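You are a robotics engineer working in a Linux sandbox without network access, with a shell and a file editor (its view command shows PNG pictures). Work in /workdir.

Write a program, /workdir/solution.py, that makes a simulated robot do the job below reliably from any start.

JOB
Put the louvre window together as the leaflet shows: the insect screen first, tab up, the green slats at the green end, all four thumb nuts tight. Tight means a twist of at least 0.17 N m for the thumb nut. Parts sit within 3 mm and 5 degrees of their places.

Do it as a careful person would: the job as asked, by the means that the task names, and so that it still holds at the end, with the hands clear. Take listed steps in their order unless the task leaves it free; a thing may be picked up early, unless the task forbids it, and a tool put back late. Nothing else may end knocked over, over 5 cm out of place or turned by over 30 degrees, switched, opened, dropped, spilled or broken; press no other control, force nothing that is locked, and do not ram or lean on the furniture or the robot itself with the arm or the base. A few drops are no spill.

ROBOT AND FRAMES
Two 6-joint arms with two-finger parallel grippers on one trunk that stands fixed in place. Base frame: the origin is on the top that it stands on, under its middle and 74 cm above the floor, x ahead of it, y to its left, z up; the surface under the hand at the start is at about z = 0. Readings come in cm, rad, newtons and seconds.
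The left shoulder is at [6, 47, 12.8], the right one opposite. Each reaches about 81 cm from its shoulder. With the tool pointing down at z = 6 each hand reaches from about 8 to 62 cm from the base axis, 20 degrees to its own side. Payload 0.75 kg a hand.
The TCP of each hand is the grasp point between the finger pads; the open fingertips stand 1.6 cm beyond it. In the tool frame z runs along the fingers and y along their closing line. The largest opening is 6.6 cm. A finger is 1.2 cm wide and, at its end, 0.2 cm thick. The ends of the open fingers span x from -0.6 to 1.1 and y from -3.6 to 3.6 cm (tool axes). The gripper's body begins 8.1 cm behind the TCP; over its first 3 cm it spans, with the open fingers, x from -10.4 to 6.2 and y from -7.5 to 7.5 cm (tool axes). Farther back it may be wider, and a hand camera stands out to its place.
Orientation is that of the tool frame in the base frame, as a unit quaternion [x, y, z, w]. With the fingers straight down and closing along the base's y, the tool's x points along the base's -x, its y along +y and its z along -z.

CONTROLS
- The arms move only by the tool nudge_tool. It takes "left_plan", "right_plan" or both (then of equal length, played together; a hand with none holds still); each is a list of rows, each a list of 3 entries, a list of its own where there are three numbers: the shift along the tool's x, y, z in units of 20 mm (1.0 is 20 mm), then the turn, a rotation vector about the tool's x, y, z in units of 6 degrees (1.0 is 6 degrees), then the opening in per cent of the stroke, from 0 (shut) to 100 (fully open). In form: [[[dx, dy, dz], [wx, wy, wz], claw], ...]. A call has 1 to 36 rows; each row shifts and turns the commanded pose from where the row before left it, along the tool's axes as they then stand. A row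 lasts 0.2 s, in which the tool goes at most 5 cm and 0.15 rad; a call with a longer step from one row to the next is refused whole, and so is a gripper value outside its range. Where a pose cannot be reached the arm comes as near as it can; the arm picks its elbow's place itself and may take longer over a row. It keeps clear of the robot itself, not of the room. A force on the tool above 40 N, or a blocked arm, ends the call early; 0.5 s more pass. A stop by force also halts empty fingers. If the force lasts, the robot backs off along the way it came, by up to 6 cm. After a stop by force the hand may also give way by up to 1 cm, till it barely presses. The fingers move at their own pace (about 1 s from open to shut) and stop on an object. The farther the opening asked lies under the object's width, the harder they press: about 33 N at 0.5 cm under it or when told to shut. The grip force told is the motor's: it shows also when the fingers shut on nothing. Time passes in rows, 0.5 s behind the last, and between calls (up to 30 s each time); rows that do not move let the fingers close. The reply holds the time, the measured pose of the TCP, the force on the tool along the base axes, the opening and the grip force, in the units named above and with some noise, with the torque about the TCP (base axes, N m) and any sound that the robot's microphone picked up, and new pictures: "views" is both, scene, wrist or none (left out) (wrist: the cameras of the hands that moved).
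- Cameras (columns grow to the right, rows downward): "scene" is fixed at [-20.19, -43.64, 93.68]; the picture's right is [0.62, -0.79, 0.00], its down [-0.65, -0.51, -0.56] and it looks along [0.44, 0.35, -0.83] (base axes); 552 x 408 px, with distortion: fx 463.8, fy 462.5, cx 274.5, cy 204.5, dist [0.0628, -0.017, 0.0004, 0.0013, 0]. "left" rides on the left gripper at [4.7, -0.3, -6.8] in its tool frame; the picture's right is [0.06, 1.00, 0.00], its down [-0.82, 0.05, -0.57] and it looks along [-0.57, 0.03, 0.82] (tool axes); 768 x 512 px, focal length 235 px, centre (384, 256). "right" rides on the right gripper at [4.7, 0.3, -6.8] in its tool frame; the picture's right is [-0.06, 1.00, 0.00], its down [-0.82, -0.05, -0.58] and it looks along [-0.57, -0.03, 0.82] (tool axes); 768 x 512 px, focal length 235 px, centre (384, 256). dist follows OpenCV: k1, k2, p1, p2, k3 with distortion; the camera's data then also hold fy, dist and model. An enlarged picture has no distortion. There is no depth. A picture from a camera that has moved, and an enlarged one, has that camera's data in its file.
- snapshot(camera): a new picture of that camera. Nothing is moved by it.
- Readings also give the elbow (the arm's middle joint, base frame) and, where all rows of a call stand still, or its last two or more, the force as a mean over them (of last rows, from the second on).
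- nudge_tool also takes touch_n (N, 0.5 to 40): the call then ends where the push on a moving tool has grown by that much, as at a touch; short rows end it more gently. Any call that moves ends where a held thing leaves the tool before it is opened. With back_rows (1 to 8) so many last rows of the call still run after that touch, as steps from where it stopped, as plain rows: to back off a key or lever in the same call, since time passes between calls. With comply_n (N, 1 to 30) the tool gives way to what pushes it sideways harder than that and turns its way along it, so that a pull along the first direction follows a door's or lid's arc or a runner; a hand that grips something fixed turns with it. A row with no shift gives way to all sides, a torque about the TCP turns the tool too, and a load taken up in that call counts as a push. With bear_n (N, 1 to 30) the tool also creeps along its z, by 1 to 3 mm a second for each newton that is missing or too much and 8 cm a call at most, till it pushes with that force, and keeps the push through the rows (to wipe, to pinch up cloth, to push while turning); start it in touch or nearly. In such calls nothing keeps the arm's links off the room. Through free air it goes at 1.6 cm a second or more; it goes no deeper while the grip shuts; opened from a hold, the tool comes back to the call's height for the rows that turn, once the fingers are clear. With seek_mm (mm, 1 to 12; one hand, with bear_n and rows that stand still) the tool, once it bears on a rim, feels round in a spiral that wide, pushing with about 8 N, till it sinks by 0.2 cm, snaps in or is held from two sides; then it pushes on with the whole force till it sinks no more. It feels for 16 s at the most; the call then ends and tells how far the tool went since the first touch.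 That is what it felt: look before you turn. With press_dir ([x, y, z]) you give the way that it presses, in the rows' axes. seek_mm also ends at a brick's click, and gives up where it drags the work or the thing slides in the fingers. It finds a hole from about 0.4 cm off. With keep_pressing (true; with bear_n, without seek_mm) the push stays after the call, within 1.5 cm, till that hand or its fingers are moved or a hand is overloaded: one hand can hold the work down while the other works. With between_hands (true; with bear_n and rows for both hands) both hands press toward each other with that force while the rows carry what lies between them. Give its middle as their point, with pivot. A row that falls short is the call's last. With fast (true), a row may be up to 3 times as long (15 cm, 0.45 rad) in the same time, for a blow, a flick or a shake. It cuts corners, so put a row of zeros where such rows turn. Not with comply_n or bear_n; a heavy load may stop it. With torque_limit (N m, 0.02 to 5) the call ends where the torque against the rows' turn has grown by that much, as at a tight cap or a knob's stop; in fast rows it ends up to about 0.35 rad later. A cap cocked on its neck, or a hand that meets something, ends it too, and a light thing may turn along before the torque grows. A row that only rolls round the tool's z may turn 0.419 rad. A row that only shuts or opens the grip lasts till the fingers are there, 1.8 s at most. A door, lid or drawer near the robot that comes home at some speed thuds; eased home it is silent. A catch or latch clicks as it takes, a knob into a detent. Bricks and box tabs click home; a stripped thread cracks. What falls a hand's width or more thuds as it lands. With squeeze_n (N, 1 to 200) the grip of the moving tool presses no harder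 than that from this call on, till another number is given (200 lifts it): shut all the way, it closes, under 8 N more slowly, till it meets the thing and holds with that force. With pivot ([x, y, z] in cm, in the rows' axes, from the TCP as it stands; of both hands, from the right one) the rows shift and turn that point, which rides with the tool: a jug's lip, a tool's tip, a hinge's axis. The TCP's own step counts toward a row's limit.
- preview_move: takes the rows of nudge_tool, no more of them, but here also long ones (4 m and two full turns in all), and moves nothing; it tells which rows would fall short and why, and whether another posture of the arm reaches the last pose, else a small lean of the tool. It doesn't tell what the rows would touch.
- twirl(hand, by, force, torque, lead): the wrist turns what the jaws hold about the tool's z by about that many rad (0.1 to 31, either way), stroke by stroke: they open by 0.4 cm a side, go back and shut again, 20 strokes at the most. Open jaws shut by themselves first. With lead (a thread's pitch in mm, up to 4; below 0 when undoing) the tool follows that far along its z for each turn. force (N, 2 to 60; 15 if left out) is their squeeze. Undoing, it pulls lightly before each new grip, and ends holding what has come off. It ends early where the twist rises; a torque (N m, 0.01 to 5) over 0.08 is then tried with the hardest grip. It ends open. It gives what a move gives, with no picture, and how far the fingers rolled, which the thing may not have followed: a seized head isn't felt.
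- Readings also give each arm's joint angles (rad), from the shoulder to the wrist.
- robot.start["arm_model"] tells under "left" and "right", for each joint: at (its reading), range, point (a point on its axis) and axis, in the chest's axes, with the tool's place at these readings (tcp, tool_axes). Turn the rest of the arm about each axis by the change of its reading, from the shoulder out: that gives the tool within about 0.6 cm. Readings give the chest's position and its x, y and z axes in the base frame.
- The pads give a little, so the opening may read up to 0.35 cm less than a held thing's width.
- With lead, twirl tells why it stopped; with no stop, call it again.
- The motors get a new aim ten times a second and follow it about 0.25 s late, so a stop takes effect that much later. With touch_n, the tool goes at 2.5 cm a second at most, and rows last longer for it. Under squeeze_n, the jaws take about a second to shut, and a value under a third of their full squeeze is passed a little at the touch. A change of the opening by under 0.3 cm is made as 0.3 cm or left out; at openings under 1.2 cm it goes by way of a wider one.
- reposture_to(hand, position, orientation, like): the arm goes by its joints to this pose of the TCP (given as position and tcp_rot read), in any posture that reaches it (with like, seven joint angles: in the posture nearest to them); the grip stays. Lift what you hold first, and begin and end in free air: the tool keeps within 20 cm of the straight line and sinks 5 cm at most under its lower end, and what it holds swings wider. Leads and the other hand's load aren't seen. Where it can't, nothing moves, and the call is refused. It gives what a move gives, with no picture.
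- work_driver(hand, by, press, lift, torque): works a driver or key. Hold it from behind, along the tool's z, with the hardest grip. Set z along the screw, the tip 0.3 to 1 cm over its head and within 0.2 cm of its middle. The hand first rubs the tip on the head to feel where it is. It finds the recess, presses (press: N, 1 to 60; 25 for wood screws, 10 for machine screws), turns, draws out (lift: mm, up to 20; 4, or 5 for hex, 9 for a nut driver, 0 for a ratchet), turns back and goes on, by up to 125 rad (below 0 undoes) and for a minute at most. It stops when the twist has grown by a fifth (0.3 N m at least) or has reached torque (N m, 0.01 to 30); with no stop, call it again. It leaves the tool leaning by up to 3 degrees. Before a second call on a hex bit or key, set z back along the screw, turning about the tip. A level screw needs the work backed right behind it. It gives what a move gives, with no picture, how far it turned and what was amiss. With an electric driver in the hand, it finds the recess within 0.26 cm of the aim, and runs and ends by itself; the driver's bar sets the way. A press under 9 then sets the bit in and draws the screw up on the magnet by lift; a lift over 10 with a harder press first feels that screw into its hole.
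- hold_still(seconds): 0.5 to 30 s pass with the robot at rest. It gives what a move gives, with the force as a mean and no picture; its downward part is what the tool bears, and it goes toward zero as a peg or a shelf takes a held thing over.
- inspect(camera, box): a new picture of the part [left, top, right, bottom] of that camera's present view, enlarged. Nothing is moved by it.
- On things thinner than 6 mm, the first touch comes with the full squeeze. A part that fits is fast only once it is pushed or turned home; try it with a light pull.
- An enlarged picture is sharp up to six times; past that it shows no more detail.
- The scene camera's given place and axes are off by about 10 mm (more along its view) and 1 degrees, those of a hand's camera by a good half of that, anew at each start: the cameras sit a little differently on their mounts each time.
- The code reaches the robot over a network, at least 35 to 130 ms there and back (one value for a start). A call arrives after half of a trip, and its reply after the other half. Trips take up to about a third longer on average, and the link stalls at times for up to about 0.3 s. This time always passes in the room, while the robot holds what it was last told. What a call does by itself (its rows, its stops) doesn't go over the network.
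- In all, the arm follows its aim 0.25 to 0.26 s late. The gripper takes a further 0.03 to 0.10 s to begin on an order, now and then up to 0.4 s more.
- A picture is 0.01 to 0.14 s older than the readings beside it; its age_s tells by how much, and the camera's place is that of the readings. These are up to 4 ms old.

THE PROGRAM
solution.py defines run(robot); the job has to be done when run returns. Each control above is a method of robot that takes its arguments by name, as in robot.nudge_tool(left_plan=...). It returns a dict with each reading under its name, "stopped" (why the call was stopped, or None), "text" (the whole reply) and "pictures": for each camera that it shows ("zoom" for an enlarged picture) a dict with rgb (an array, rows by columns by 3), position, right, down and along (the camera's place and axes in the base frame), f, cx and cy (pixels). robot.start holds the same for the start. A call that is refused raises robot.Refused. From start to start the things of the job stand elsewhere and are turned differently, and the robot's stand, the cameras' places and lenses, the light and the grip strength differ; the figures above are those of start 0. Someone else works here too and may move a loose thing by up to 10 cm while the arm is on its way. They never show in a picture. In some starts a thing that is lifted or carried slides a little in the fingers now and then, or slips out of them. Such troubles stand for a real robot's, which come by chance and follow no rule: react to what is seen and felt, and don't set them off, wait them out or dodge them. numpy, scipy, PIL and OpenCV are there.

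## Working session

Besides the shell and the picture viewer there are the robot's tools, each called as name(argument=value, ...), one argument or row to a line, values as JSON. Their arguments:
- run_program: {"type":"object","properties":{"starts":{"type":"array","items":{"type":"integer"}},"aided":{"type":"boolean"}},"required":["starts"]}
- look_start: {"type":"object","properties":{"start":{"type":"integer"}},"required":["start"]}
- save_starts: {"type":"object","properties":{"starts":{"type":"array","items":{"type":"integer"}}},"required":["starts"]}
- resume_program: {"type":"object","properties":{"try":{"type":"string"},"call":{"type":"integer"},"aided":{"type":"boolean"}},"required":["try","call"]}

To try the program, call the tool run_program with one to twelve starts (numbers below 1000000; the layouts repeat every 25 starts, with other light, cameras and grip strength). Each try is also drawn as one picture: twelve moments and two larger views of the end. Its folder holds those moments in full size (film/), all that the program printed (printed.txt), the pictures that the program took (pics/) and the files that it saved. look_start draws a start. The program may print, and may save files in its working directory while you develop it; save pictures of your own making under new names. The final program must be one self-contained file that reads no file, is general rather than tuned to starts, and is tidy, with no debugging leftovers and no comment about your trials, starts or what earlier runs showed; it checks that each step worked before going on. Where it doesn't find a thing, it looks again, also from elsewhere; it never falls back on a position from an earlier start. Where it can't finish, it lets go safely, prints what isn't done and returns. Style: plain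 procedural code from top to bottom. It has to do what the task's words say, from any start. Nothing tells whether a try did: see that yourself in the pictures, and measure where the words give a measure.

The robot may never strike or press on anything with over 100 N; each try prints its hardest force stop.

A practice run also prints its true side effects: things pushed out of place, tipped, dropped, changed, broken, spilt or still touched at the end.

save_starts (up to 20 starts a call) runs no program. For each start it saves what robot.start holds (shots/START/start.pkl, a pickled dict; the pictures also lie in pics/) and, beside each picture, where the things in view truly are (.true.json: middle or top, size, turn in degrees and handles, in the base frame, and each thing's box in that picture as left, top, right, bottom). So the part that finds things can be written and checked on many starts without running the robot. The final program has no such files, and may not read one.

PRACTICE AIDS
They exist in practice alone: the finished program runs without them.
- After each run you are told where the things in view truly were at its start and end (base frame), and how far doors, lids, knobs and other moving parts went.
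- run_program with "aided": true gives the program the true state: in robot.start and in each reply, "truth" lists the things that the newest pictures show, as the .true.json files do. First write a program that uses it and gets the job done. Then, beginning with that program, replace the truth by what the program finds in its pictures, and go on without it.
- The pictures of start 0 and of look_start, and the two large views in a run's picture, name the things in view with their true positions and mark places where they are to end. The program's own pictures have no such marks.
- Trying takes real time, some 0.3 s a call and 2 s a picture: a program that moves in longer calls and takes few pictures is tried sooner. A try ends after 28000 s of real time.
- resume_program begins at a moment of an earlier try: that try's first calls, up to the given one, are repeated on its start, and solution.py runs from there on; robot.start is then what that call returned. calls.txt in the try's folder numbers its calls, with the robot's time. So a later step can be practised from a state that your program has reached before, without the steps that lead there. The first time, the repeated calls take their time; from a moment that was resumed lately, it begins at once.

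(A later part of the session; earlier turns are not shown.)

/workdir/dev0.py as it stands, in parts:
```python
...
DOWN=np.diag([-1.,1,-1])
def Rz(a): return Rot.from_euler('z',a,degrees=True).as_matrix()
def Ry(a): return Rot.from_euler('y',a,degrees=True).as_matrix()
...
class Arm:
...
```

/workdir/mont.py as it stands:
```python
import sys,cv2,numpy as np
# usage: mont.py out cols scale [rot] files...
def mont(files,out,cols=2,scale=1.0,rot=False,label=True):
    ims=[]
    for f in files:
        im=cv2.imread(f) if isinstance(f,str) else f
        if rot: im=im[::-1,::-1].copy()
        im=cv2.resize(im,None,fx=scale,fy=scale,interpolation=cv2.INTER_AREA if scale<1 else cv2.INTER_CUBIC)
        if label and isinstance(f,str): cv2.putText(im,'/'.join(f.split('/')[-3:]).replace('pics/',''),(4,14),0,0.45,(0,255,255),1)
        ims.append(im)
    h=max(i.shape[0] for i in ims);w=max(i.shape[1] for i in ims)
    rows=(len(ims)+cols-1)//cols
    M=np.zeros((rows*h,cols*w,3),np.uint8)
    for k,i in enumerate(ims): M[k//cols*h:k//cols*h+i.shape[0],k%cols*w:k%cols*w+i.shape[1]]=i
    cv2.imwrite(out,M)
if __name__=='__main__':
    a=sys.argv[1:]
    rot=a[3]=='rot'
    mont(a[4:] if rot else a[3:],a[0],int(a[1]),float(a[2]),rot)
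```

View /workdir/v/a.png

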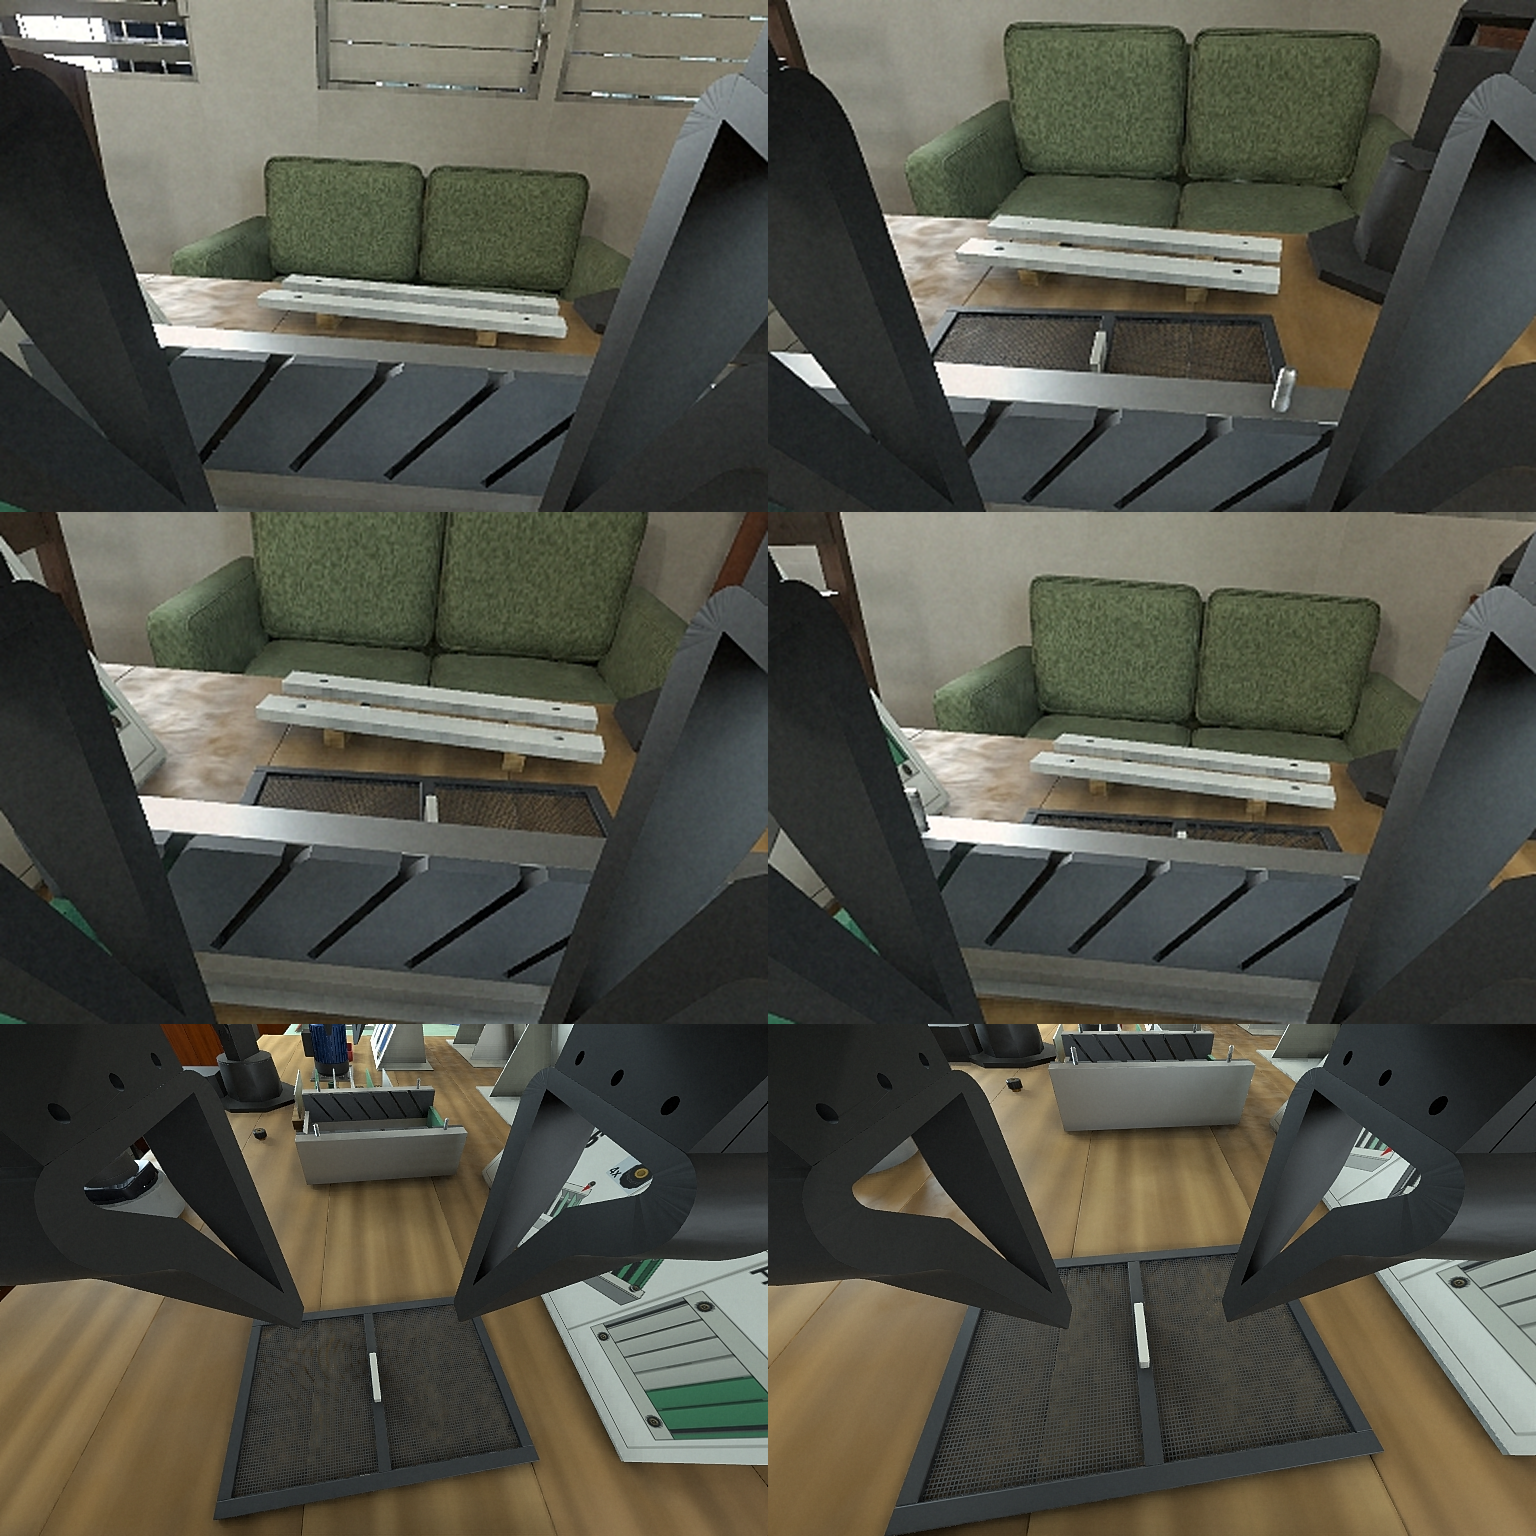

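```bash
cd /workdir; cat > kin.py <<'E'
import numpy as np
from scipy.spatial.transform import Rotation as Rot
JI=[0,1,3,4,5,6]
def expm(v): return Rot.from_rotvec(v).as_matrix()
def logm(R): return Rot.from_matrix(R).as_rotvec()
def fk(m,q,chest=np.array([0,0,12.8]),jac=False):
    R=np.eye(3);p=chest.copy();ax=[];pt=[]
    for k,j in enumerate(JI):
        a=np.array(m['axis'][j]);a=a/np.linalg.norm(a);c=np.array(m['point'][j])
        ax.append(R@a);pt.append(R@c+p)
        E=expm(a*(q[k]-m['at'][j]))
        p=p+R@(c-E@c);R=R@E
    P=R@np.array(m['tcp'])+p
    T=Rot.from_matrix(np.array(m['tool_axes']).T).as_matrix()
    if jac:
        return P,R@T,np.array([np.r_[np.cross(a,P-c),a] for a,c in zip(ax,pt)]).T
    return P,R@T
E
python3 - <<'E'
import pickle,numpy as np
from kin import *
np.set_printoptions(precision=3,suppress=True,linewidth=200)
L=pickle.load(open('runs/006_start0/log.pkl','rb'))
s=pickle.load(open('shots/0/start.pkl','rb'))
for r in L:
    if 'time' not in r: continue
    for h in r['pictures']:
        q=np.array(r[h+'_joint angles'])[JI]
        P,R=fk(s['arm_model'][h],q)
        Rm=Rot.from_quat(r[h+'_tcp_rot']).as_matrix()
        pic=r['pictures'][h]
        C=np.array([pic['right'],pic['down'],pic['along']]).T
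        print(h,q,P-r[h+'_position'],np.degrees(logm(R@Rm.T)), Rm.T@(pic['position']-r[h+'_position']), np.degrees(logm(R.T@C)))
for k in range(3):
    s=pickle.load(open(f'shots/{k}/start.pkl','rb'))
    for h in ['left','right']:
        m=s['arm_model'][h]
        P,R,J=fk(m,np.array([0,0,np.pi/2,0,0,0]),jac=True)
        print(h,P,R.round(3).tolist()); 
print(J)
E
```

```text
left [ 0.937  0.337  1.199 -0.005  1.606 -0.63 ] [ 0.037  0.031 -0.021] [0.051 0.019 0.11 ] [ 4.771 -0.308 -6.815] [-28.027 -26.551  83.56 ]
left [ 1.047  0.74   0.654 -0.005  1.745 -0.527] [0.071 0.004 0.036] [-0.043 -0.162 -0.008] [ 4.74  -0.287 -6.811] [-27.885 -26.497  83.517]
left [ 1.037  0.66   1.021  0.126  1.272 -0.557] [-0.036 -0.056  0.019] [-0.121 -0.04  -0.05 ] [ 4.77  -0.289 -6.797] [-27.944 -26.395  83.479]
left [ 1.035  0.661  1.098  0.19   1.084 -0.606] [0.012 0.003 0.066] [-0.026 -0.142 -0.051] [ 4.763 -0.283 -6.806] [-27.955 -26.45   83.43 ]
left [ 1.176  0.744  0.833  0.056  1.405 -0.401] [ 0.011  0.023 -0.077] [0.092 0.141 0.035] [ 4.758 -0.306 -6.815] [-28.083 -26.541  83.572]
left [ 1.065  1.026  0.279  0.072  1.674 -0.494] [ 0.    -0.007  0.061] [-0.109  0.069 -0.047] [ 4.753 -0.282 -6.811] [-28.002 -26.418  83.52 ]
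left [ 1.065  1.033  0.312  0.072  1.67  -0.494] [ 0.013 -0.016  0.082] [-0.016  0.021  0.05 ] [ 4.739 -0.279 -6.821] [-27.905 -26.42   83.537]
left [ 1.054  0.997  0.288 -0.028  1.927 -0.529] [0.019 0.01  0.007] [-0.012  0.039  0.015] [ 4.742 -0.302 -6.807] [-28.004 -26.589  83.556]
left [1.108 0.476 1.309 0.147 1.117 1.058] [-0.01   0.029 -0.008] [ 0.019  0.114 -0.044] [ 4.695 -0.222 -6.833] [-28.057 -26.392  83.54 ]
left [0.988 0.651 1.079 0.178 1.155 0.934] [-0.001  0.003  0.042] [-0.039 -0.057  0.006] [ 4.701 -0.219 -6.823] [-28.015 -26.287  83.539]
left [ 0.67   0.03   2.133  0.391  0.757 -1.148] [-0.013 -0.03  -0.002] [-0.031 -0.111 -0.078] [ 4.781 -0.32  -6.822] [-27.997 -26.459  83.45 ]
left [ 0.67   0.03   2.15   0.417  0.723 -1.171] [-0.002  0.012 -0.055] [ 0.046  0.048 -0.04 ] [ 4.767 -0.292 -6.803] [-28.087 -26.48   83.537]
right [ 0.637 -0.051  1.848  0.005  1.339 -0.927] [ 0.    -0.031  0.013] [-0.031 -0.099  0.142] [ 4.666  0.237 -6.79 ] [-27.014 -28.386  90.24 ]
right [ 0.616  0.026  2.042  0.005  1.068 -0.955] [-0.009 -0.043 -0.017] [-0.137 -0.044 -0.014] [ 4.654  0.257 -6.757] [-26.996 -28.444  90.181]
right [ 0.911  0.295  1.34   0.003  1.51  -0.658] [-0.023 -0.01  -0.034] [-0.006 -0.078 -0.004] [ 4.651  0.235 -6.769] [-27.027 -28.417  90.175]
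right [ 0.981  0.485  1.285  0.101  1.234 -0.614] [ 0.016 -0.021  0.059] [-0.038 -0.027  0.04 ] [ 4.628  0.226 -6.8  ] [-26.952 -28.345  90.196]
right [ 0.693 -0.113  1.986  0.003  1.262  0.689] [ 0.005 -0.054 -0.002] [-0.094 -0.009  0.011] [ 4.662  0.343 -6.756] [-26.767 -28.357  90.227]
right [ 0.15  -0.232  2.08   0.009  1.316  0.147] [ 0.016 -0.016 -0.004] [-0.049  0.034 -0.014] [ 4.64   0.331 -6.768] [-26.859 -28.402  90.129]
right [ 0.15  -0.234  2.119  0.009  1.257 -1.421] [-0.052  0.014 -0.023] [ 0.032  0.09  -0.036] [ 4.643  0.227 -6.77 ] [-26.903 -28.441  90.11 ]
left [61.924 46.998 42.816] [[0.001, 0.0, 1.0], [-0.001, 1.0, -0.0], [-1.0, -0.001, 0.001]]
right [ 61.924 -47.008  42.805] [[0.001, 0.0, 1.0], [0.001, 1.0, -0.0], [-1.0, 0.001, 0.001]]
left [61.928 46.999 42.799] [[0.001, -0.0, 1.0], [-0.001, 1.0, 0.0], [-1.0, -0.001, 0.001]]
right [ 61.938 -47.002  42.815] [[0.001, -0.0, 1.0], [0.001, 1.0, 0.0], [-1.0, 0.001, 0.001]]
left [61.924 46.999 42.809] [[0.001, 0.0, 1.0], [-0.001, 1.0, -0.0], [-1.0, -0.001, 0.001]]
right [ 61.926 -47.003  42.809] [[0.001, -0.0, 1.0], [0.001, 1.0, 0.0], [-1.0, 0.001, 0.001]]
[[  0.003  30.009   0.001   0.      0.005   0.   ]
 [ 55.926   0.001   0.     -0.004  -0.001  -0.005]
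 [ -0.    -55.926 -49.968  -0.008 -19.972  -0.004]
 [  0.     -0.     -0.      1.     -0.      1.   ]
 [  0.      1.      1.      0.      1.      0.   ]
 [  1.      0.      0.      0.     -0.      0.   ]]
```

```bash
cd /workdir; cat >> dev0.py <<'E'
exec(open('/workdir/kin.py').read())
SH={'left':np.array([6,47,12.8]),'right':np.array([6,-47,12.8])}
def reach(h,p,R): return np.linalg.norm(np.array(p)-19.97*R[:,2]-SH[h])
_go=Arm.go
def go(s,p,R,**k):
    assert reach(s.h,p,R)<60.0,('reach',p,reach(s.h,p,R))
    return _go(s,p,R,**k)
Arm.go=go
def zoom(robot,h,pic,P,mag):
    d=np.array(P)-pic['position'];z=d@pic['along']
    u=pic['cx']+pic['f']*(d@pic['right'])/z;v=pic['cy']+pic['f']*(d@pic['down'])/z
    H,W=pic['rgb'].shape[:2];w=W/mag/2;hh=H/mag/2
    u=np.clip(u,w,W-w);v=np.clip(v,hh,H-hh)
    return robot.inspect(camera=h,box=[int(u-w),int(v-hh),int(u+w),int(v+hh)])
E
cat > solution.py <<'E'
exec(open('/workdir/dev0.py').read())
def run(robot):
    L=Arm(robot,'left');Rr=Arm(robot,'right')
    log=[]
    def shot(A,p,R,zooms=()):
        r=A.go(p,R,views='wrist',hold=2); log.append(r)
        for P,m in zooms: log.append(zoom(robot,A.h,r['pictures'][A.h],P,m))
    L.go([25,35,25],DOWN)
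    Rr.go([33,-12,20],Rz(90)@DOWN)
    shot(Rr,[33,-12,18],Rz(90)@DOWN,[([33,4,5],2.5)])
    shot(Rr,[33,-2,9],Rz(90)@Ry(-15)@DOWN,[([33,4,6],4),([33,4,3],2)])
    shot(Rr,[25,-1,12],Rz(90)@Ry(-5)@DOWN,[([24,4,7],3)])
    shot(Rr,[40,-3,12],Rz(90)@Ry(-10)@DOWN,[([43,4,7],3)])
    shot(Rr,[33,-10,12],Rz(90)@DOWN,[([33,-13.5,7],3)])
    Rr.go([28,-8,18],Rz(45)@DOWN)
    shot(Rr,[24,-5,20],Rz(0)@DOWN)
    shot(Rr,[17,-13,8],Rz(0)@Ry(-15)@DOWN,[([21,-14,5],2.5)])
    Rr.go([20,-13,15],Rz(0)@DOWN)
    shot(Rr,[38,-12,12],Rz(0)@DOWN,[([45,-14,6],3)])
    shot(Rr,[33,-5,22],Rz(0)@Ry(25)@DOWN)
    Rr.go([30,-28,20],Rz(0)@DOWN)
    shot(Rr,[28,-27,12],Rz(0)@DOWN,[([33,-27,1],3)])
    shot(Rr,[33,-43,16],Rz(0)@Ry(15)@DOWN)
    shot(Rr,[33,-44,12],Rz(90)@DOWN,[([23,-40,2],3)])
    Rr.go([30,-30,20],Rz(90)@DOWN)
    L.go([30,20,20],Rz(-90)@DOWN)
    shot(L,[30,24,16],Rz(-90)@DOWN)
    shot(L,[30,31,11],Rz(-90)@DOWN,[([30,29,3],3)])
    shot(L,[33,0,16],Rz(-90)@DOWN,[([33,-13,5],2.5)])
    L.go([30,10,20],Rz(-90)@DOWN)
    r=robot.snapshot(camera='scene');log.append(r);sc=r['pictures']['scene']
    log.append(zoom(robot,'scene',sc,[33,-4,4],2.5))
    log.append(zoom(robot,'scene',sc,[30,10,28],3))
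    log.append(zoom(robot,'scene',sc,[30,-30,28],2.5))
    print(robot.preview_move(left_plan=[[[0,0,1],[0,0,0],100],[[-20,0,0],[0,0,0],100]])['text'])
    for g in [60,30,0,100]:
        r=L.go(L.p,L.R,g=g,hold=6,views='wrist');log.append(r)
    pickle.dump(log,open('log.pkl','wb'))
    # joint staircases
    m=robot.start['arm_model']['left']
    def ik(p,R,q):
        for i in range(20):
            P,Rm,J=fk(m,q,jac=True); q=q+np.linalg.solve(J,np.r_[p-P,logm(R@Rm.T)])
        return q
    L.go([28,-2,20],Rz(-30)@Ry(-30)@DOWN)
    q0=ik(L.p,L.R,np.array(L.r['left_joint angles'])[JI]);print(q0)
    rec=[]
    for j in range(6):
        for d in [0.03,0.035,0.037,0.039,0.041,0.043,0.045,0.03,0.02,0.01,0.005,0,-0.005,-0.01,-0.012,-0.014,-0.03,0]:
            q=q0.copy();q[j]+=d
            r=L.go(*fk(m,q),n=1)
            rec.append((q,r))
    pickle.dump(rec,open('rec.pkl','wb'))
E
```

```text
(no output)
```

run_program(
  starts=[0],
  aided=true,
)

```text
start 0: the program crashed; ended at 27 s after 20 calls; force stops 0; side effects: none; picture: runs/008_start0/film.png
truly, at the start (base frame, cm): louvre frame middle [33.8, -4.6, 4.4], turned -90.0 degrees; insect screen middle [32.8, -26.6, 1.0], turned -87.0 degrees; white slat middle [19.1, 20.6, 3.3], turned -93.0 degrees; white slat middle [27.5, 20.2, 3.3], turned -93.0 degrees; white slat middle [31.7, 20.0, 3.3], turned -93.0 degrees; white slat middle [40.1, 19.6, 3.3], turned -93.0 degrees; green slat middle [23.3, 20.4, 3.3], turned -93.0 degrees; green slat middle [35.9, 19.8, 3.3], turned -93.0 degrees; cover strip middle [33.5, -40.0, 1.6], turned -96.0 degrees; cover strip middle [32.9, -46.2, 1.6], turned -96.0 degrees; thumb nut middle [11.8, 23.3, 0.8], turned -134.0 degrees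; thumb nut middle [38.9, 38.7, 0.8], turned -74.0 degrees; thumb nut middle [33.8, 36.3, 0.8], turned -80.0 degrees; thumb nut middle [50.6, 24.6, 0.8], turned -155.0 degrees; slat board middle [29.6, 20.1, 0.9], turned -93.0 degrees; leaflet middle [62.9, -14.0, 13.3], turned -93.0 degrees
truly, at the end (base frame, cm): louvre frame middle [33.8, -4.6, 4.4], turned -90.0 degrees; insect screen middle [32.8, -26.6, 1.0], turned -87.0 degrees; white slat middle [19.1, 20.6, 3.3], turned -93.0 degrees; white slat middle [27.5, 20.2, 3.3], turned -93.0 degrees; white slat middle [31.7, 20.0, 3.3], turned -93.0 degrees; white slat middle [40.1, 19.6, 3.3], turned -93.0 degrees; green slat middle [23.3, 20.4, 3.3], turned -93.0 degrees; green slat middle [35.9, 19.8, 3.3], turned -93.0 degrees; cover strip middle [33.5, -40.0, 1.6], turned -96.0 degrees; cover strip middle [32.9, -46.2, 1.6], turned -96.0 degrees; thumb nut middle [11.8, 23.3, 0.8], turned -134.0 degrees; thumb nut middle [38.9, 38.7, 0.8], turned -74.0 degrees; thumb nut middle [33.8, 36.3, 0.8], turned -80.0 degrees; thumb nut middle [50.6, 24.6, 0.8], turned -155.0 degrees; leaflet middle [62.9, -14.0, 13.3], turned -93.0 degrees; corroded impeller middle [26.0, 48.0, 1.2], turned -70.0 degrees
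left t 2.0 cmd [25. 35. 25.] err [ 0.45 -0.21 -0.13] rot [ 0.    0.   -0.23] F [2.5, -1.8, 1.9] T [-0.03, -0.12, 0.03] w 6.59 None
right t 5.4 cmd [ 33. -12.  20.] err [ 0.07  0.33 -0.93] rot [-1.13  0.81 -0.49] F [4.2, 4.2, 1.6] T [-0.07, 0.1, -0.01] w 6.59 None
right t 6.6 cmd [ 33. -12.  18.] err [-0.01  0.19 -0.93] rot [-1.13  0.81 -0.49] F [3.2, 4.8, 1.0] T [-0.08, 0.08, -0.01] w 6.59 None
right t 8.9 cmd [33. -2.  9.] err [-0.07 -0.09  0.91] rot [ 0.53 -0.51 -0.48] F [-0.7, 0.7, 2.3] T [-0.11, 0.05, 0.06] w 6.59 None
right t 10.9 cmd [25. -1. 12.] err [ 0.01 -0.28 -0.8 ] rot [-0.95  0.    0.  ] F [-0.4, -2.5, -1.4] T [0.12, -0.03, -0.01] w 6.59 None
right t 13.4 cmd [40. -3. 12.] err [-0.23 -0.06  0.45] rot [-0.02 -0.4  -0.12] F [-5.2, -5.1, -2.1] T [0.05, -0.09, 0.01] w 6.59 None
right t 15.3 cmd [ 33. -10.  12.] err [ 0.03  0.14 -0.95] rot [-0.73  0.73 -0.16] F [2.5, 4.7, -0.9] T [0.1, 0.0, 0.0] w 6.59 None
right t 17.5 cmd [28. -8. 18.] err [ 0.11 -0.11 -1.34] rot [-1.54  0.73  0.07] F [0.0, 0.6, -1.6] T [0.12, -0.03, 0.02] w 6.59 None
right t 19.9 cmd [24. -5. 20.] err [ 0.11 -0.23  0.54] rot [ 0.23 -0.46  0.11] F [-2.3, -5.1, -2.6] T [0.1, 0.0, 0.02] w 6.59 None
right t 22.3 cmd [ 17. -13.   8.] err [ 0.12  0.08 -0.48] rot [-0.89 -0.06 -0.23] F [1.4, 3.8, 0.6] T [-0.1, 0.02, -0.08] w 6.59 None
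right t 23.8 cmd [ 20. -13.  15.] err [-0.19 -0.03 -0.74] rot [-0.92 -0.11  0.11] F [-0.4, -1.1, -2.7] T [0.08, -0.06, 0.01] w 6.59 None
right t 26.4 cmd [ 38. -12.  12.] err [-0.16 -0.1   0.47] rot [ 0.34 -0.23 -0.11] F [-3.7, -3.2, -0.3] T [0.03, -0.06, 0.03] w 6.59 None
Traceback (most recent call last):
  File "solution.py", line 20, in run
    shot(Rr,[33,-5,22],Rz(0)@Ry(25)@DOWN)
    ~~~~^^^^^^^^^^^^^^^^^^^^^^^^^^^^^^^^^
  File "solution.py", line 6, in shot
    r=A.go(p,R,views='wrist',hold=2); log.append(r)
  File "<string>", line 37, in go
AssertionError: ('reach', [33, -5, 22], np.float64(61.36126599758987))
```

```bash
cd /workdir; sed -i 's/shot(Rr,\[33,-5,22\],Rz(0)@Ry(25)@DOWN)/shot(Rr,[28,-7,20],Rz(0)@Ry(25)@DOWN)/' solution.py; python3 - <<'E'
exec(open('/workdir/dev0.py').read())
print(reach('right',[28,-7,20],Ry(25)@DOWN),reach('left',[33,0,16],DOWN),reach('left',[28,-2,20],Rz(-30)@Ry(-30)@DOWN))
E
```

```text
56.272659719697565 58.94784898535315 52.105062061347056
```

run_program(
  starts=[0],
  aided=true,
)

```text
start 0: the program ran to its end; ended at 154 s after 153 calls; force stops 0; side effects: none; picture: runs/009_start0/film.png
truly, at the start (base frame, cm): louvre frame middle [33.8, -4.6, 4.4], turned -90.0 degrees; insect screen middle [32.8, -26.6, 1.0], turned -87.0 degrees; white slat middle [19.1, 20.6, 3.3], turned -93.0 degrees; white slat middle [27.5, 20.2, 3.3], turned -93.0 degrees; white slat middle [31.7, 20.0, 3.3], turned -93.0 degrees; white slat middle [40.1, 19.6, 3.3], turned -93.0 degrees; green slat middle [23.3, 20.4, 3.3], turned -93.0 degrees; green slat middle [35.9, 19.8, 3.3], turned -93.0 degrees; cover strip middle [33.5, -40.0, 1.6], turned -96.0 degrees; cover strip middle [32.9, -46.2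, 1.6], turned -96.0 degrees; thumb nut middle [11.8, 23.3, 0.8], turned -134.0 degrees; thumb nut middle [38.9, 38.7, 0.8], turned -74.0 degrees; thumb nut middle [33.8, 36.3, 0.8], turned -80.0 degrees; thumb nut middle [50.6, 24.6, 0.8], turned -155.0 degrees; slat board middle [29.6, 20.1, 0.9], turned -93.0 degrees; leaflet middle [62.9, -14.0, 13.3], turned -93.0 degrees
truly, at the end (base frame, cm): louvre frame middle [33.8, -4.6, 4.4], turned -90.0 degrees; insect screen middle [32.8, -26.6, 1.0], turned -87.0 degrees; white slat middle [19.1, 20.6, 3.3], turned -93.0 degrees; white slat middle [27.5, 20.2, 3.3], turned -93.0 degrees; white slat middle [31.7, 20.0, 3.3], turned -93.0 degrees; white slat middle [40.1, 19.6, 3.3], turned -93.0 degrees; green slat middle [23.3, 20.4, 3.3], turned -93.0 degrees; green slat middle [35.9, 19.8, 3.3], turned -93.0 degrees; cover strip middle [33.5, -40.0, 1.6], turned -96.0 degrees; cover strip middle [32.9, -46.2, 1.6], turned -96.0 degrees; thumb nut middle [11.8, 23.3, 0.8], turned -134.0 degrees; thumb nut middle [38.9, 38.7, 0.8], turned -74.0 degrees; thumb nut middle [33.8, 36.3, 0.8], turned -80.0 degrees; thumb nut middle [50.6, 24.6, 0.8], turned -155.0 degrees; strip rest middle [33.2, -43.1, 0.6], turned -96.0 degrees; slat board middle [29.6, 20.1, 0.9], turned -93.0 degrees
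 -2. 20.] err [-0.06 -0.06 -0.45] rot [ 0.23 -0.44  0.08] F [-1.0, -0.8, -0.8] T [-0.1, -0.04, -0.09] w 6.59 None
left t 140.2 cmd [28. -2. 20.] err [-0.04  0.11 -0.47] rot [ 0.78 -0.45 -0.24] F [-0.7, 2.3, -1.9] T [-0.08, -0.04, -0.04] w 6.59 None
left t 141.0 cmd [28. -2. 20.] err [-0.04  0.11 -0.46] rot [ 0.87 -0.66 -0.51] F [-1.1, 1.0, -0.7] T [-0.07, -0.01, -0.07] w 6.59 None
left t 141.9 cmd [28. -2. 20.] err [-0.03  0.11 -0.45] rot [ 0.71 -0.45 -0.05] F [-0.4, -1.8, 0.9] T [0.09, 0.03, -0.02] w 6.59 None
left t 142.7 cmd [28. -2. 20.] err [-0.03  0.11 -0.46] rot [ 0.84 -0.61 -0.12] F [0.8, -1.7, 1.3] T [0.11, 0.0, 0.07] w 6.59 None
left t 143.5 cmd [28. -2. 20.] err [-0.03  0.12 -0.47] rot [ 0.89 -0.64 -0.22] F [0.2, -2.6, 1.0] T [0.09, 0.03, 0.06] w 6.59 None
left t 144.5 cmd [28. -2. 20.] err [-0.03  0.12 -0.47] rot [ 0.75 -0.48  0.1 ] F [-0.3, 0.8, -0.4] T [0.02, -0.01, 0.03] w 6.59 None
left t 145.3 cmd [28. -2. 20.] err [-0.03  0.12 -0.47] rot [ 0.8  -0.5   0.01] F [0.1, 0.2, 0.4] T [0.07, 0.02, 0.03] w 6.59 None
left t 146.1 cmd [28. -2. 20.] err [-0.05  0.1  -0.49] rot [ 0.69 -0.43  0.08] F [-1.0, 2.9, -2.5] T [-0.09, -0.02, -0.03] w 6.59 None
left t 146.9 cmd [28. -2. 20.] err [-0.02  0.08 -0.46] rot [ 0.52 -0.45  0.13] F [0.2, -2.5, 0.8] T [0.09, 0.06, 0.04] w 6.59 None
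left t 147.8 cmd [28. -2. 20.] err [-0.02  0.11 -0.48] rot [ 0.59 -0.43  0.22] F [0.3, 1.6, -0.5] T [-0.07, -0.03, 0.0] w 6.59 None
left t 148.6 cmd [28. -2. 20.] err [ 0.    0.12 -0.47] rot [ 0.7  -0.57  0.3 ] F [-0.2, 0.3, 0.5] T [0.09, 0.05, 0.03] w 6.59 None
left t 149.3 cmd [28. -2. 20.] err [ 0.01  0.12 -0.46] rot [ 0.5  -0.48  0.41] F [-0.6, -1.2, 0.1] T [0.09, 0.02, 0.07] w 6.59 None
left t 150.3 cmd [28. -2. 20.] err [-0.    0.14 -0.42] rot [ 0.72 -0.53  0.15] F [-0.6, -0.1, 0.5] T [0.08, 0.01, 0.01] w 6.59 None
left t 151.1 cmd [28. -2. 20.] err [ 0.01  0.05 -0.45] rot [ 0.38 -0.4   0.34] F [0.0, -2.6, 0.7] T [0.08, 0.01, 0.05] w 6.59 None
left t 151.9 cmd [28. -2. 20.] err [-0.    0.1  -0.47] rot [ 0.65 -0.49  0.04] F [-0.4, 1.4, -1.5] T [-0.08, -0.01, -0.03] w 6.59 None
left t 152.7 cmd [28. -2. 20.] err [-0.01  0.11 -0.45] rot [ 0.68 -0.49  0.28] F [0.1, -0.1, 0.4] T [0.07, 0.02, 0.05] w 6.59 None
left t 153.5 cmd [28. -2. 20.] err [-0.04  0.1  -0.46] rot [ 0.63 -0.42  0.08] F [-0.8, 1.3, -0.4] T [-0.04, -0.01, -0.01] w 6.59 None
left t 154.3 cmd [28. -2. 20.] err [-0.04  0.12 -0.47] rot [ 0.9  -0.39 -0.11] F [0.0, 0.7, -0.7] T [-0.09, -0.01, -0.04] w 6.59 None
```

```bash
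cd /workdir; grep -A4 -i "row " runs/009_start0/printed.txt | head -8 | cut -c1-400; python3 - <<'E'
import pickle,numpy as np
from kin import *
np.set_printoptions(precision=1,suppress=True,linewidth=200)
rec=pickle.load(open('runs/009_start0/rec.pkl','rb'))
q0=rec[-1][0];print(q0*1000)
for j in range(6):
    print('joint',j)
    print(' cmd',np.array([(q-q0)[j]*1000 for q,r in rec[j*18:j*18+18]]))
    print(' got',np.array([(np.array(r['left_joint angles'])[JI]-q0)[j]*1000 for q,r in rec[j*18:j*18+18]]))
print(np.array([(np.array(r['left_joint angles'])[JI]-q0)*1000 for q,r in rec[54:72]]).T)
E
ls runs/009_start0/pics | grep png | tr '\n' ' ';  python3 mont.py v/a.png 2 1 rot $(ls runs/009_start0/pics/*zoom.png | sed -n '1,6p')
```

```text
left hand would fall short: row 2 (row 2: the arm is stretched; short by 27.4 cm and 0.0 rad; no clear posture reaches the last pose from here)
left t 56.5 cmd [30. 10. 20.] err [-0.06 -0.25 -1.23] rot [ 1.3   0.49 -0.08] F [0.4, -2.4, -1.2] T [-0.02, 0.01, 0.0] w 4.0 None
left t 58.7 cmd [30. 10. 20.] err [-0.03 -0.22 -1.2 ] rot [ 1.38  0.24 -0.16] F [3.4, -3.8, 0.5] T [0.01, 0.06, 0.04] w 2.02 None
left t 61.0 cmd [30. 10. 20.] err [-0.05 -0.2  -1.17] rot [ 1.22  0.41 -0.16] F [2.1, -3.7, 1.1] T [0.08, 0.0, 0.02] w 0.0 None
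left t 63.8 cmd [30. 10. 20.] err [-0.03 -0.22 -1.15] rot [ 1.13  0.32 -0.16] F [3.1, -3.9, 0.6] T [0.08, 0.03, 0.02] w 6.59 None
[1276.1  356.  1266.3 -383.2 1150.1  844. ]
joint 0
 cmd [ 30.  35.  37.  39.  41.  43.  45.  30.  20.  10.   5.   0.  -5. -10. -12. -14. -30.   0.]
 got [ 34.9  35.9  39.9  41.9  46.9  48.9  48.9  39.9  25.9  18.9  11.9   9.9   1.9  -0.1  -4.1  -7.1 -23.1   1.9]
joint 1
 cmd [ 30.  35.  37.  39.  41.  43.  45.  30.  20.  10.   5.   0.  -5. -10. -12. -14. -30.   0.]
 got [21. 26. 26. 30. 30. 30. 35. 35. 35. 35. 35. 35. 26. 23. 23. 21.  2.  2.]
joint 2
 cmd [ 30.  35.  37.  39.  41.  43.  45.  30.  20.  10.   5.   0.  -5. -10. -12. -14. -30.   0.]
 got [ 33.7  42.7  44.7  44.7  45.7  51.7  52.7  51.7  33.7  21.7  18.7  11.7   5.7   2.7   2.7   2.7 -20.3  -1.3]
joint 3
 cmd [ 30.  35.  37.  39.  41.  43.  45.  30.  20.  10.   5.   0.  -5. -10. -12. -14. -30.   0.]
 got [  6.2  22.2  22.2  22.2  22.2  23.2  23.2  20.2  13.2   1.2  -2.8  -5.8  -9.8 -16.8 -21.8 -21.8 -38.8 -16.8]
joint 4
 cmd [ 30.  35.  37.  39.  41.  43.  45.  30.  20.  10.   5.   0.  -5. -10. -12. -14. -30.   0.]
 got [ 18.9  20.9  25.9  32.9  34.9  34.9  38.9  32.9  29.9   4.9   4.9   4.9  -5.1  -5.1 -14.1 -14.1 -29.1 -10.1]
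joint 5
 cmd [ 30.  35.  37.  39.  41.  43.  45.  30.  20.  10.   5.   0.  -5. -10. -12. -14. -30.   0.]
 got [ 34.  34.  43.  43.  43.  51.  51.  39.  32.  22.  16.  16.   4.   2.  -4.  -4. -24.   1.]
[[  4.9   4.9   2.9   4.9   4.9   4.9   4.9   4.9   4.9   4.9   2.9   2.9   2.9   2.9   2.9   2.9   2.9   2.9]
 [  2.    2.    2.    2.    4.    4.    4.    4.    4.    4.    4.    4.    4.    4.    4.    4.    4.    4. ]
 [  0.7   0.7   0.7   0.7   0.7   0.7   2.7   5.7   9.7   9.7   9.7   7.7   7.7   7.7   5.7   5.7   7.7   7.7]
 [  6.2  22.2  22.2  22.2  22.2  23.2  23.2  20.2  13.2   1.2  -2.8  -5.8  -9.8 -16.8 -21.8 -21.8 -38.8 -16.8]
 [ -0.1   1.9   1.9   1.9   1.9   1.9   1.9  -0.1  -3.1  -2.1  -2.1  -0.1  -0.1  -0.1  -0.1  -0.1  -3.1  -3.1]
 [  9.    9.    9.    9.    9.    9.    9.    2.    4.    4.    4.    4.    4.    4.    4.    4.    6.    6. ]]
000_left.png 000_right.png 000_scene.png 004_right.png 005_zoom.png 006_right.png 007_zoom.png 008_zoom.png 009_right.png 011_zoom.png 012_right.png 013_zoom.png 014_right.png 015_zoom.png 018_right.png 019_right.png 020_zoom.png 023_right.png 024_zoom.png 025_right.png 028_right.png 029_zoom.png 030_right.png 031_right.png 033_zoom.png 037_left.png 038_left.png 039_zoom.png 040_left.png 042_zoom.png 044_scene.png 045_zoom.png 046_zoom.png 047_zoom.png 049_left.png 050_left.png 052_left.png 053_left.png 
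```

View /workdir/v/a.png

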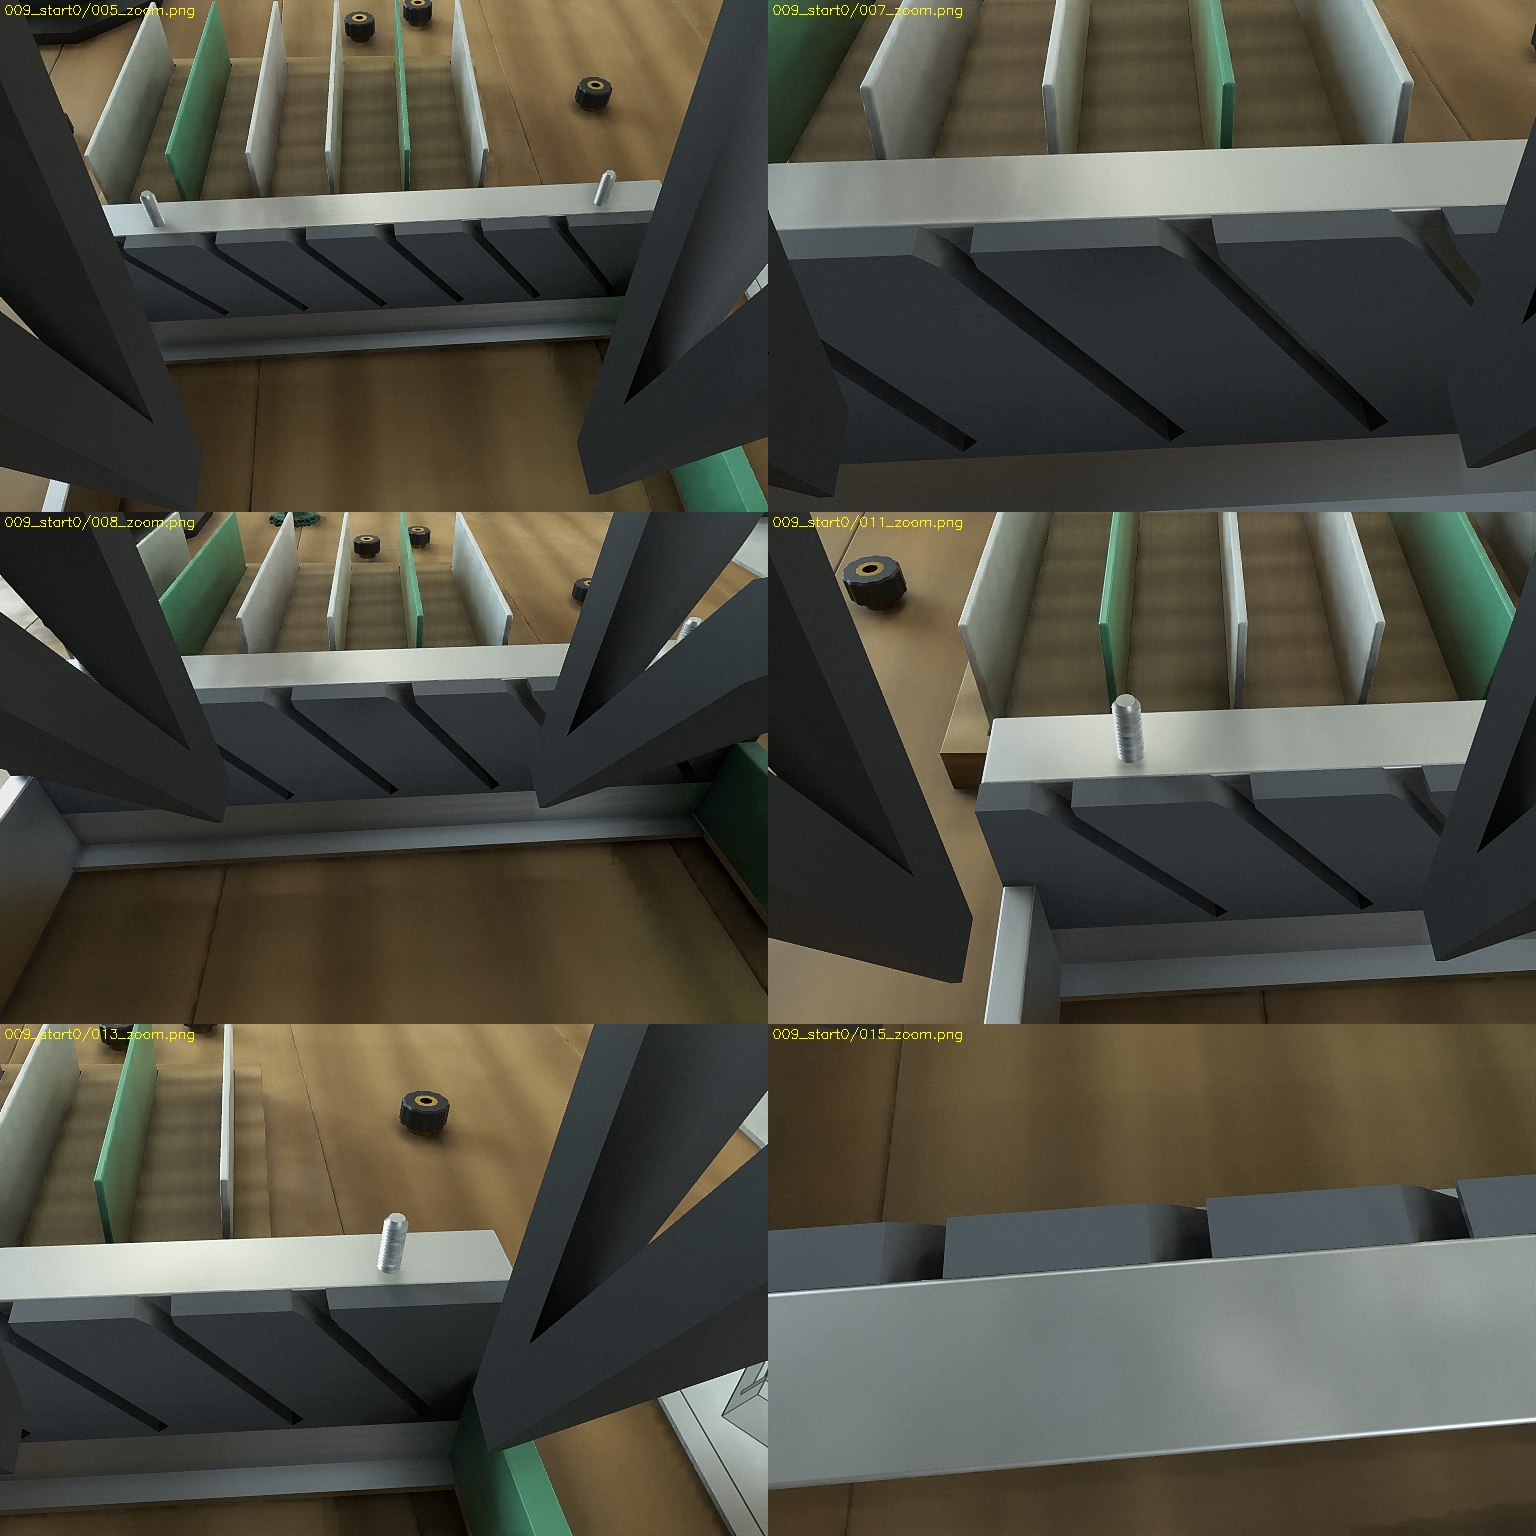

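```bash
cd /workdir; P=runs/009_start0/pics; python3 mont.py v/a.png 2 1 rot $P/{020_zoom,024_zoom,025_right,029_zoom,030_right,033_zoom}.png;  python3 mont.py v/b.png 3 1  $P/{045,046,047}_zoom.png
```

```text
(no output)
```

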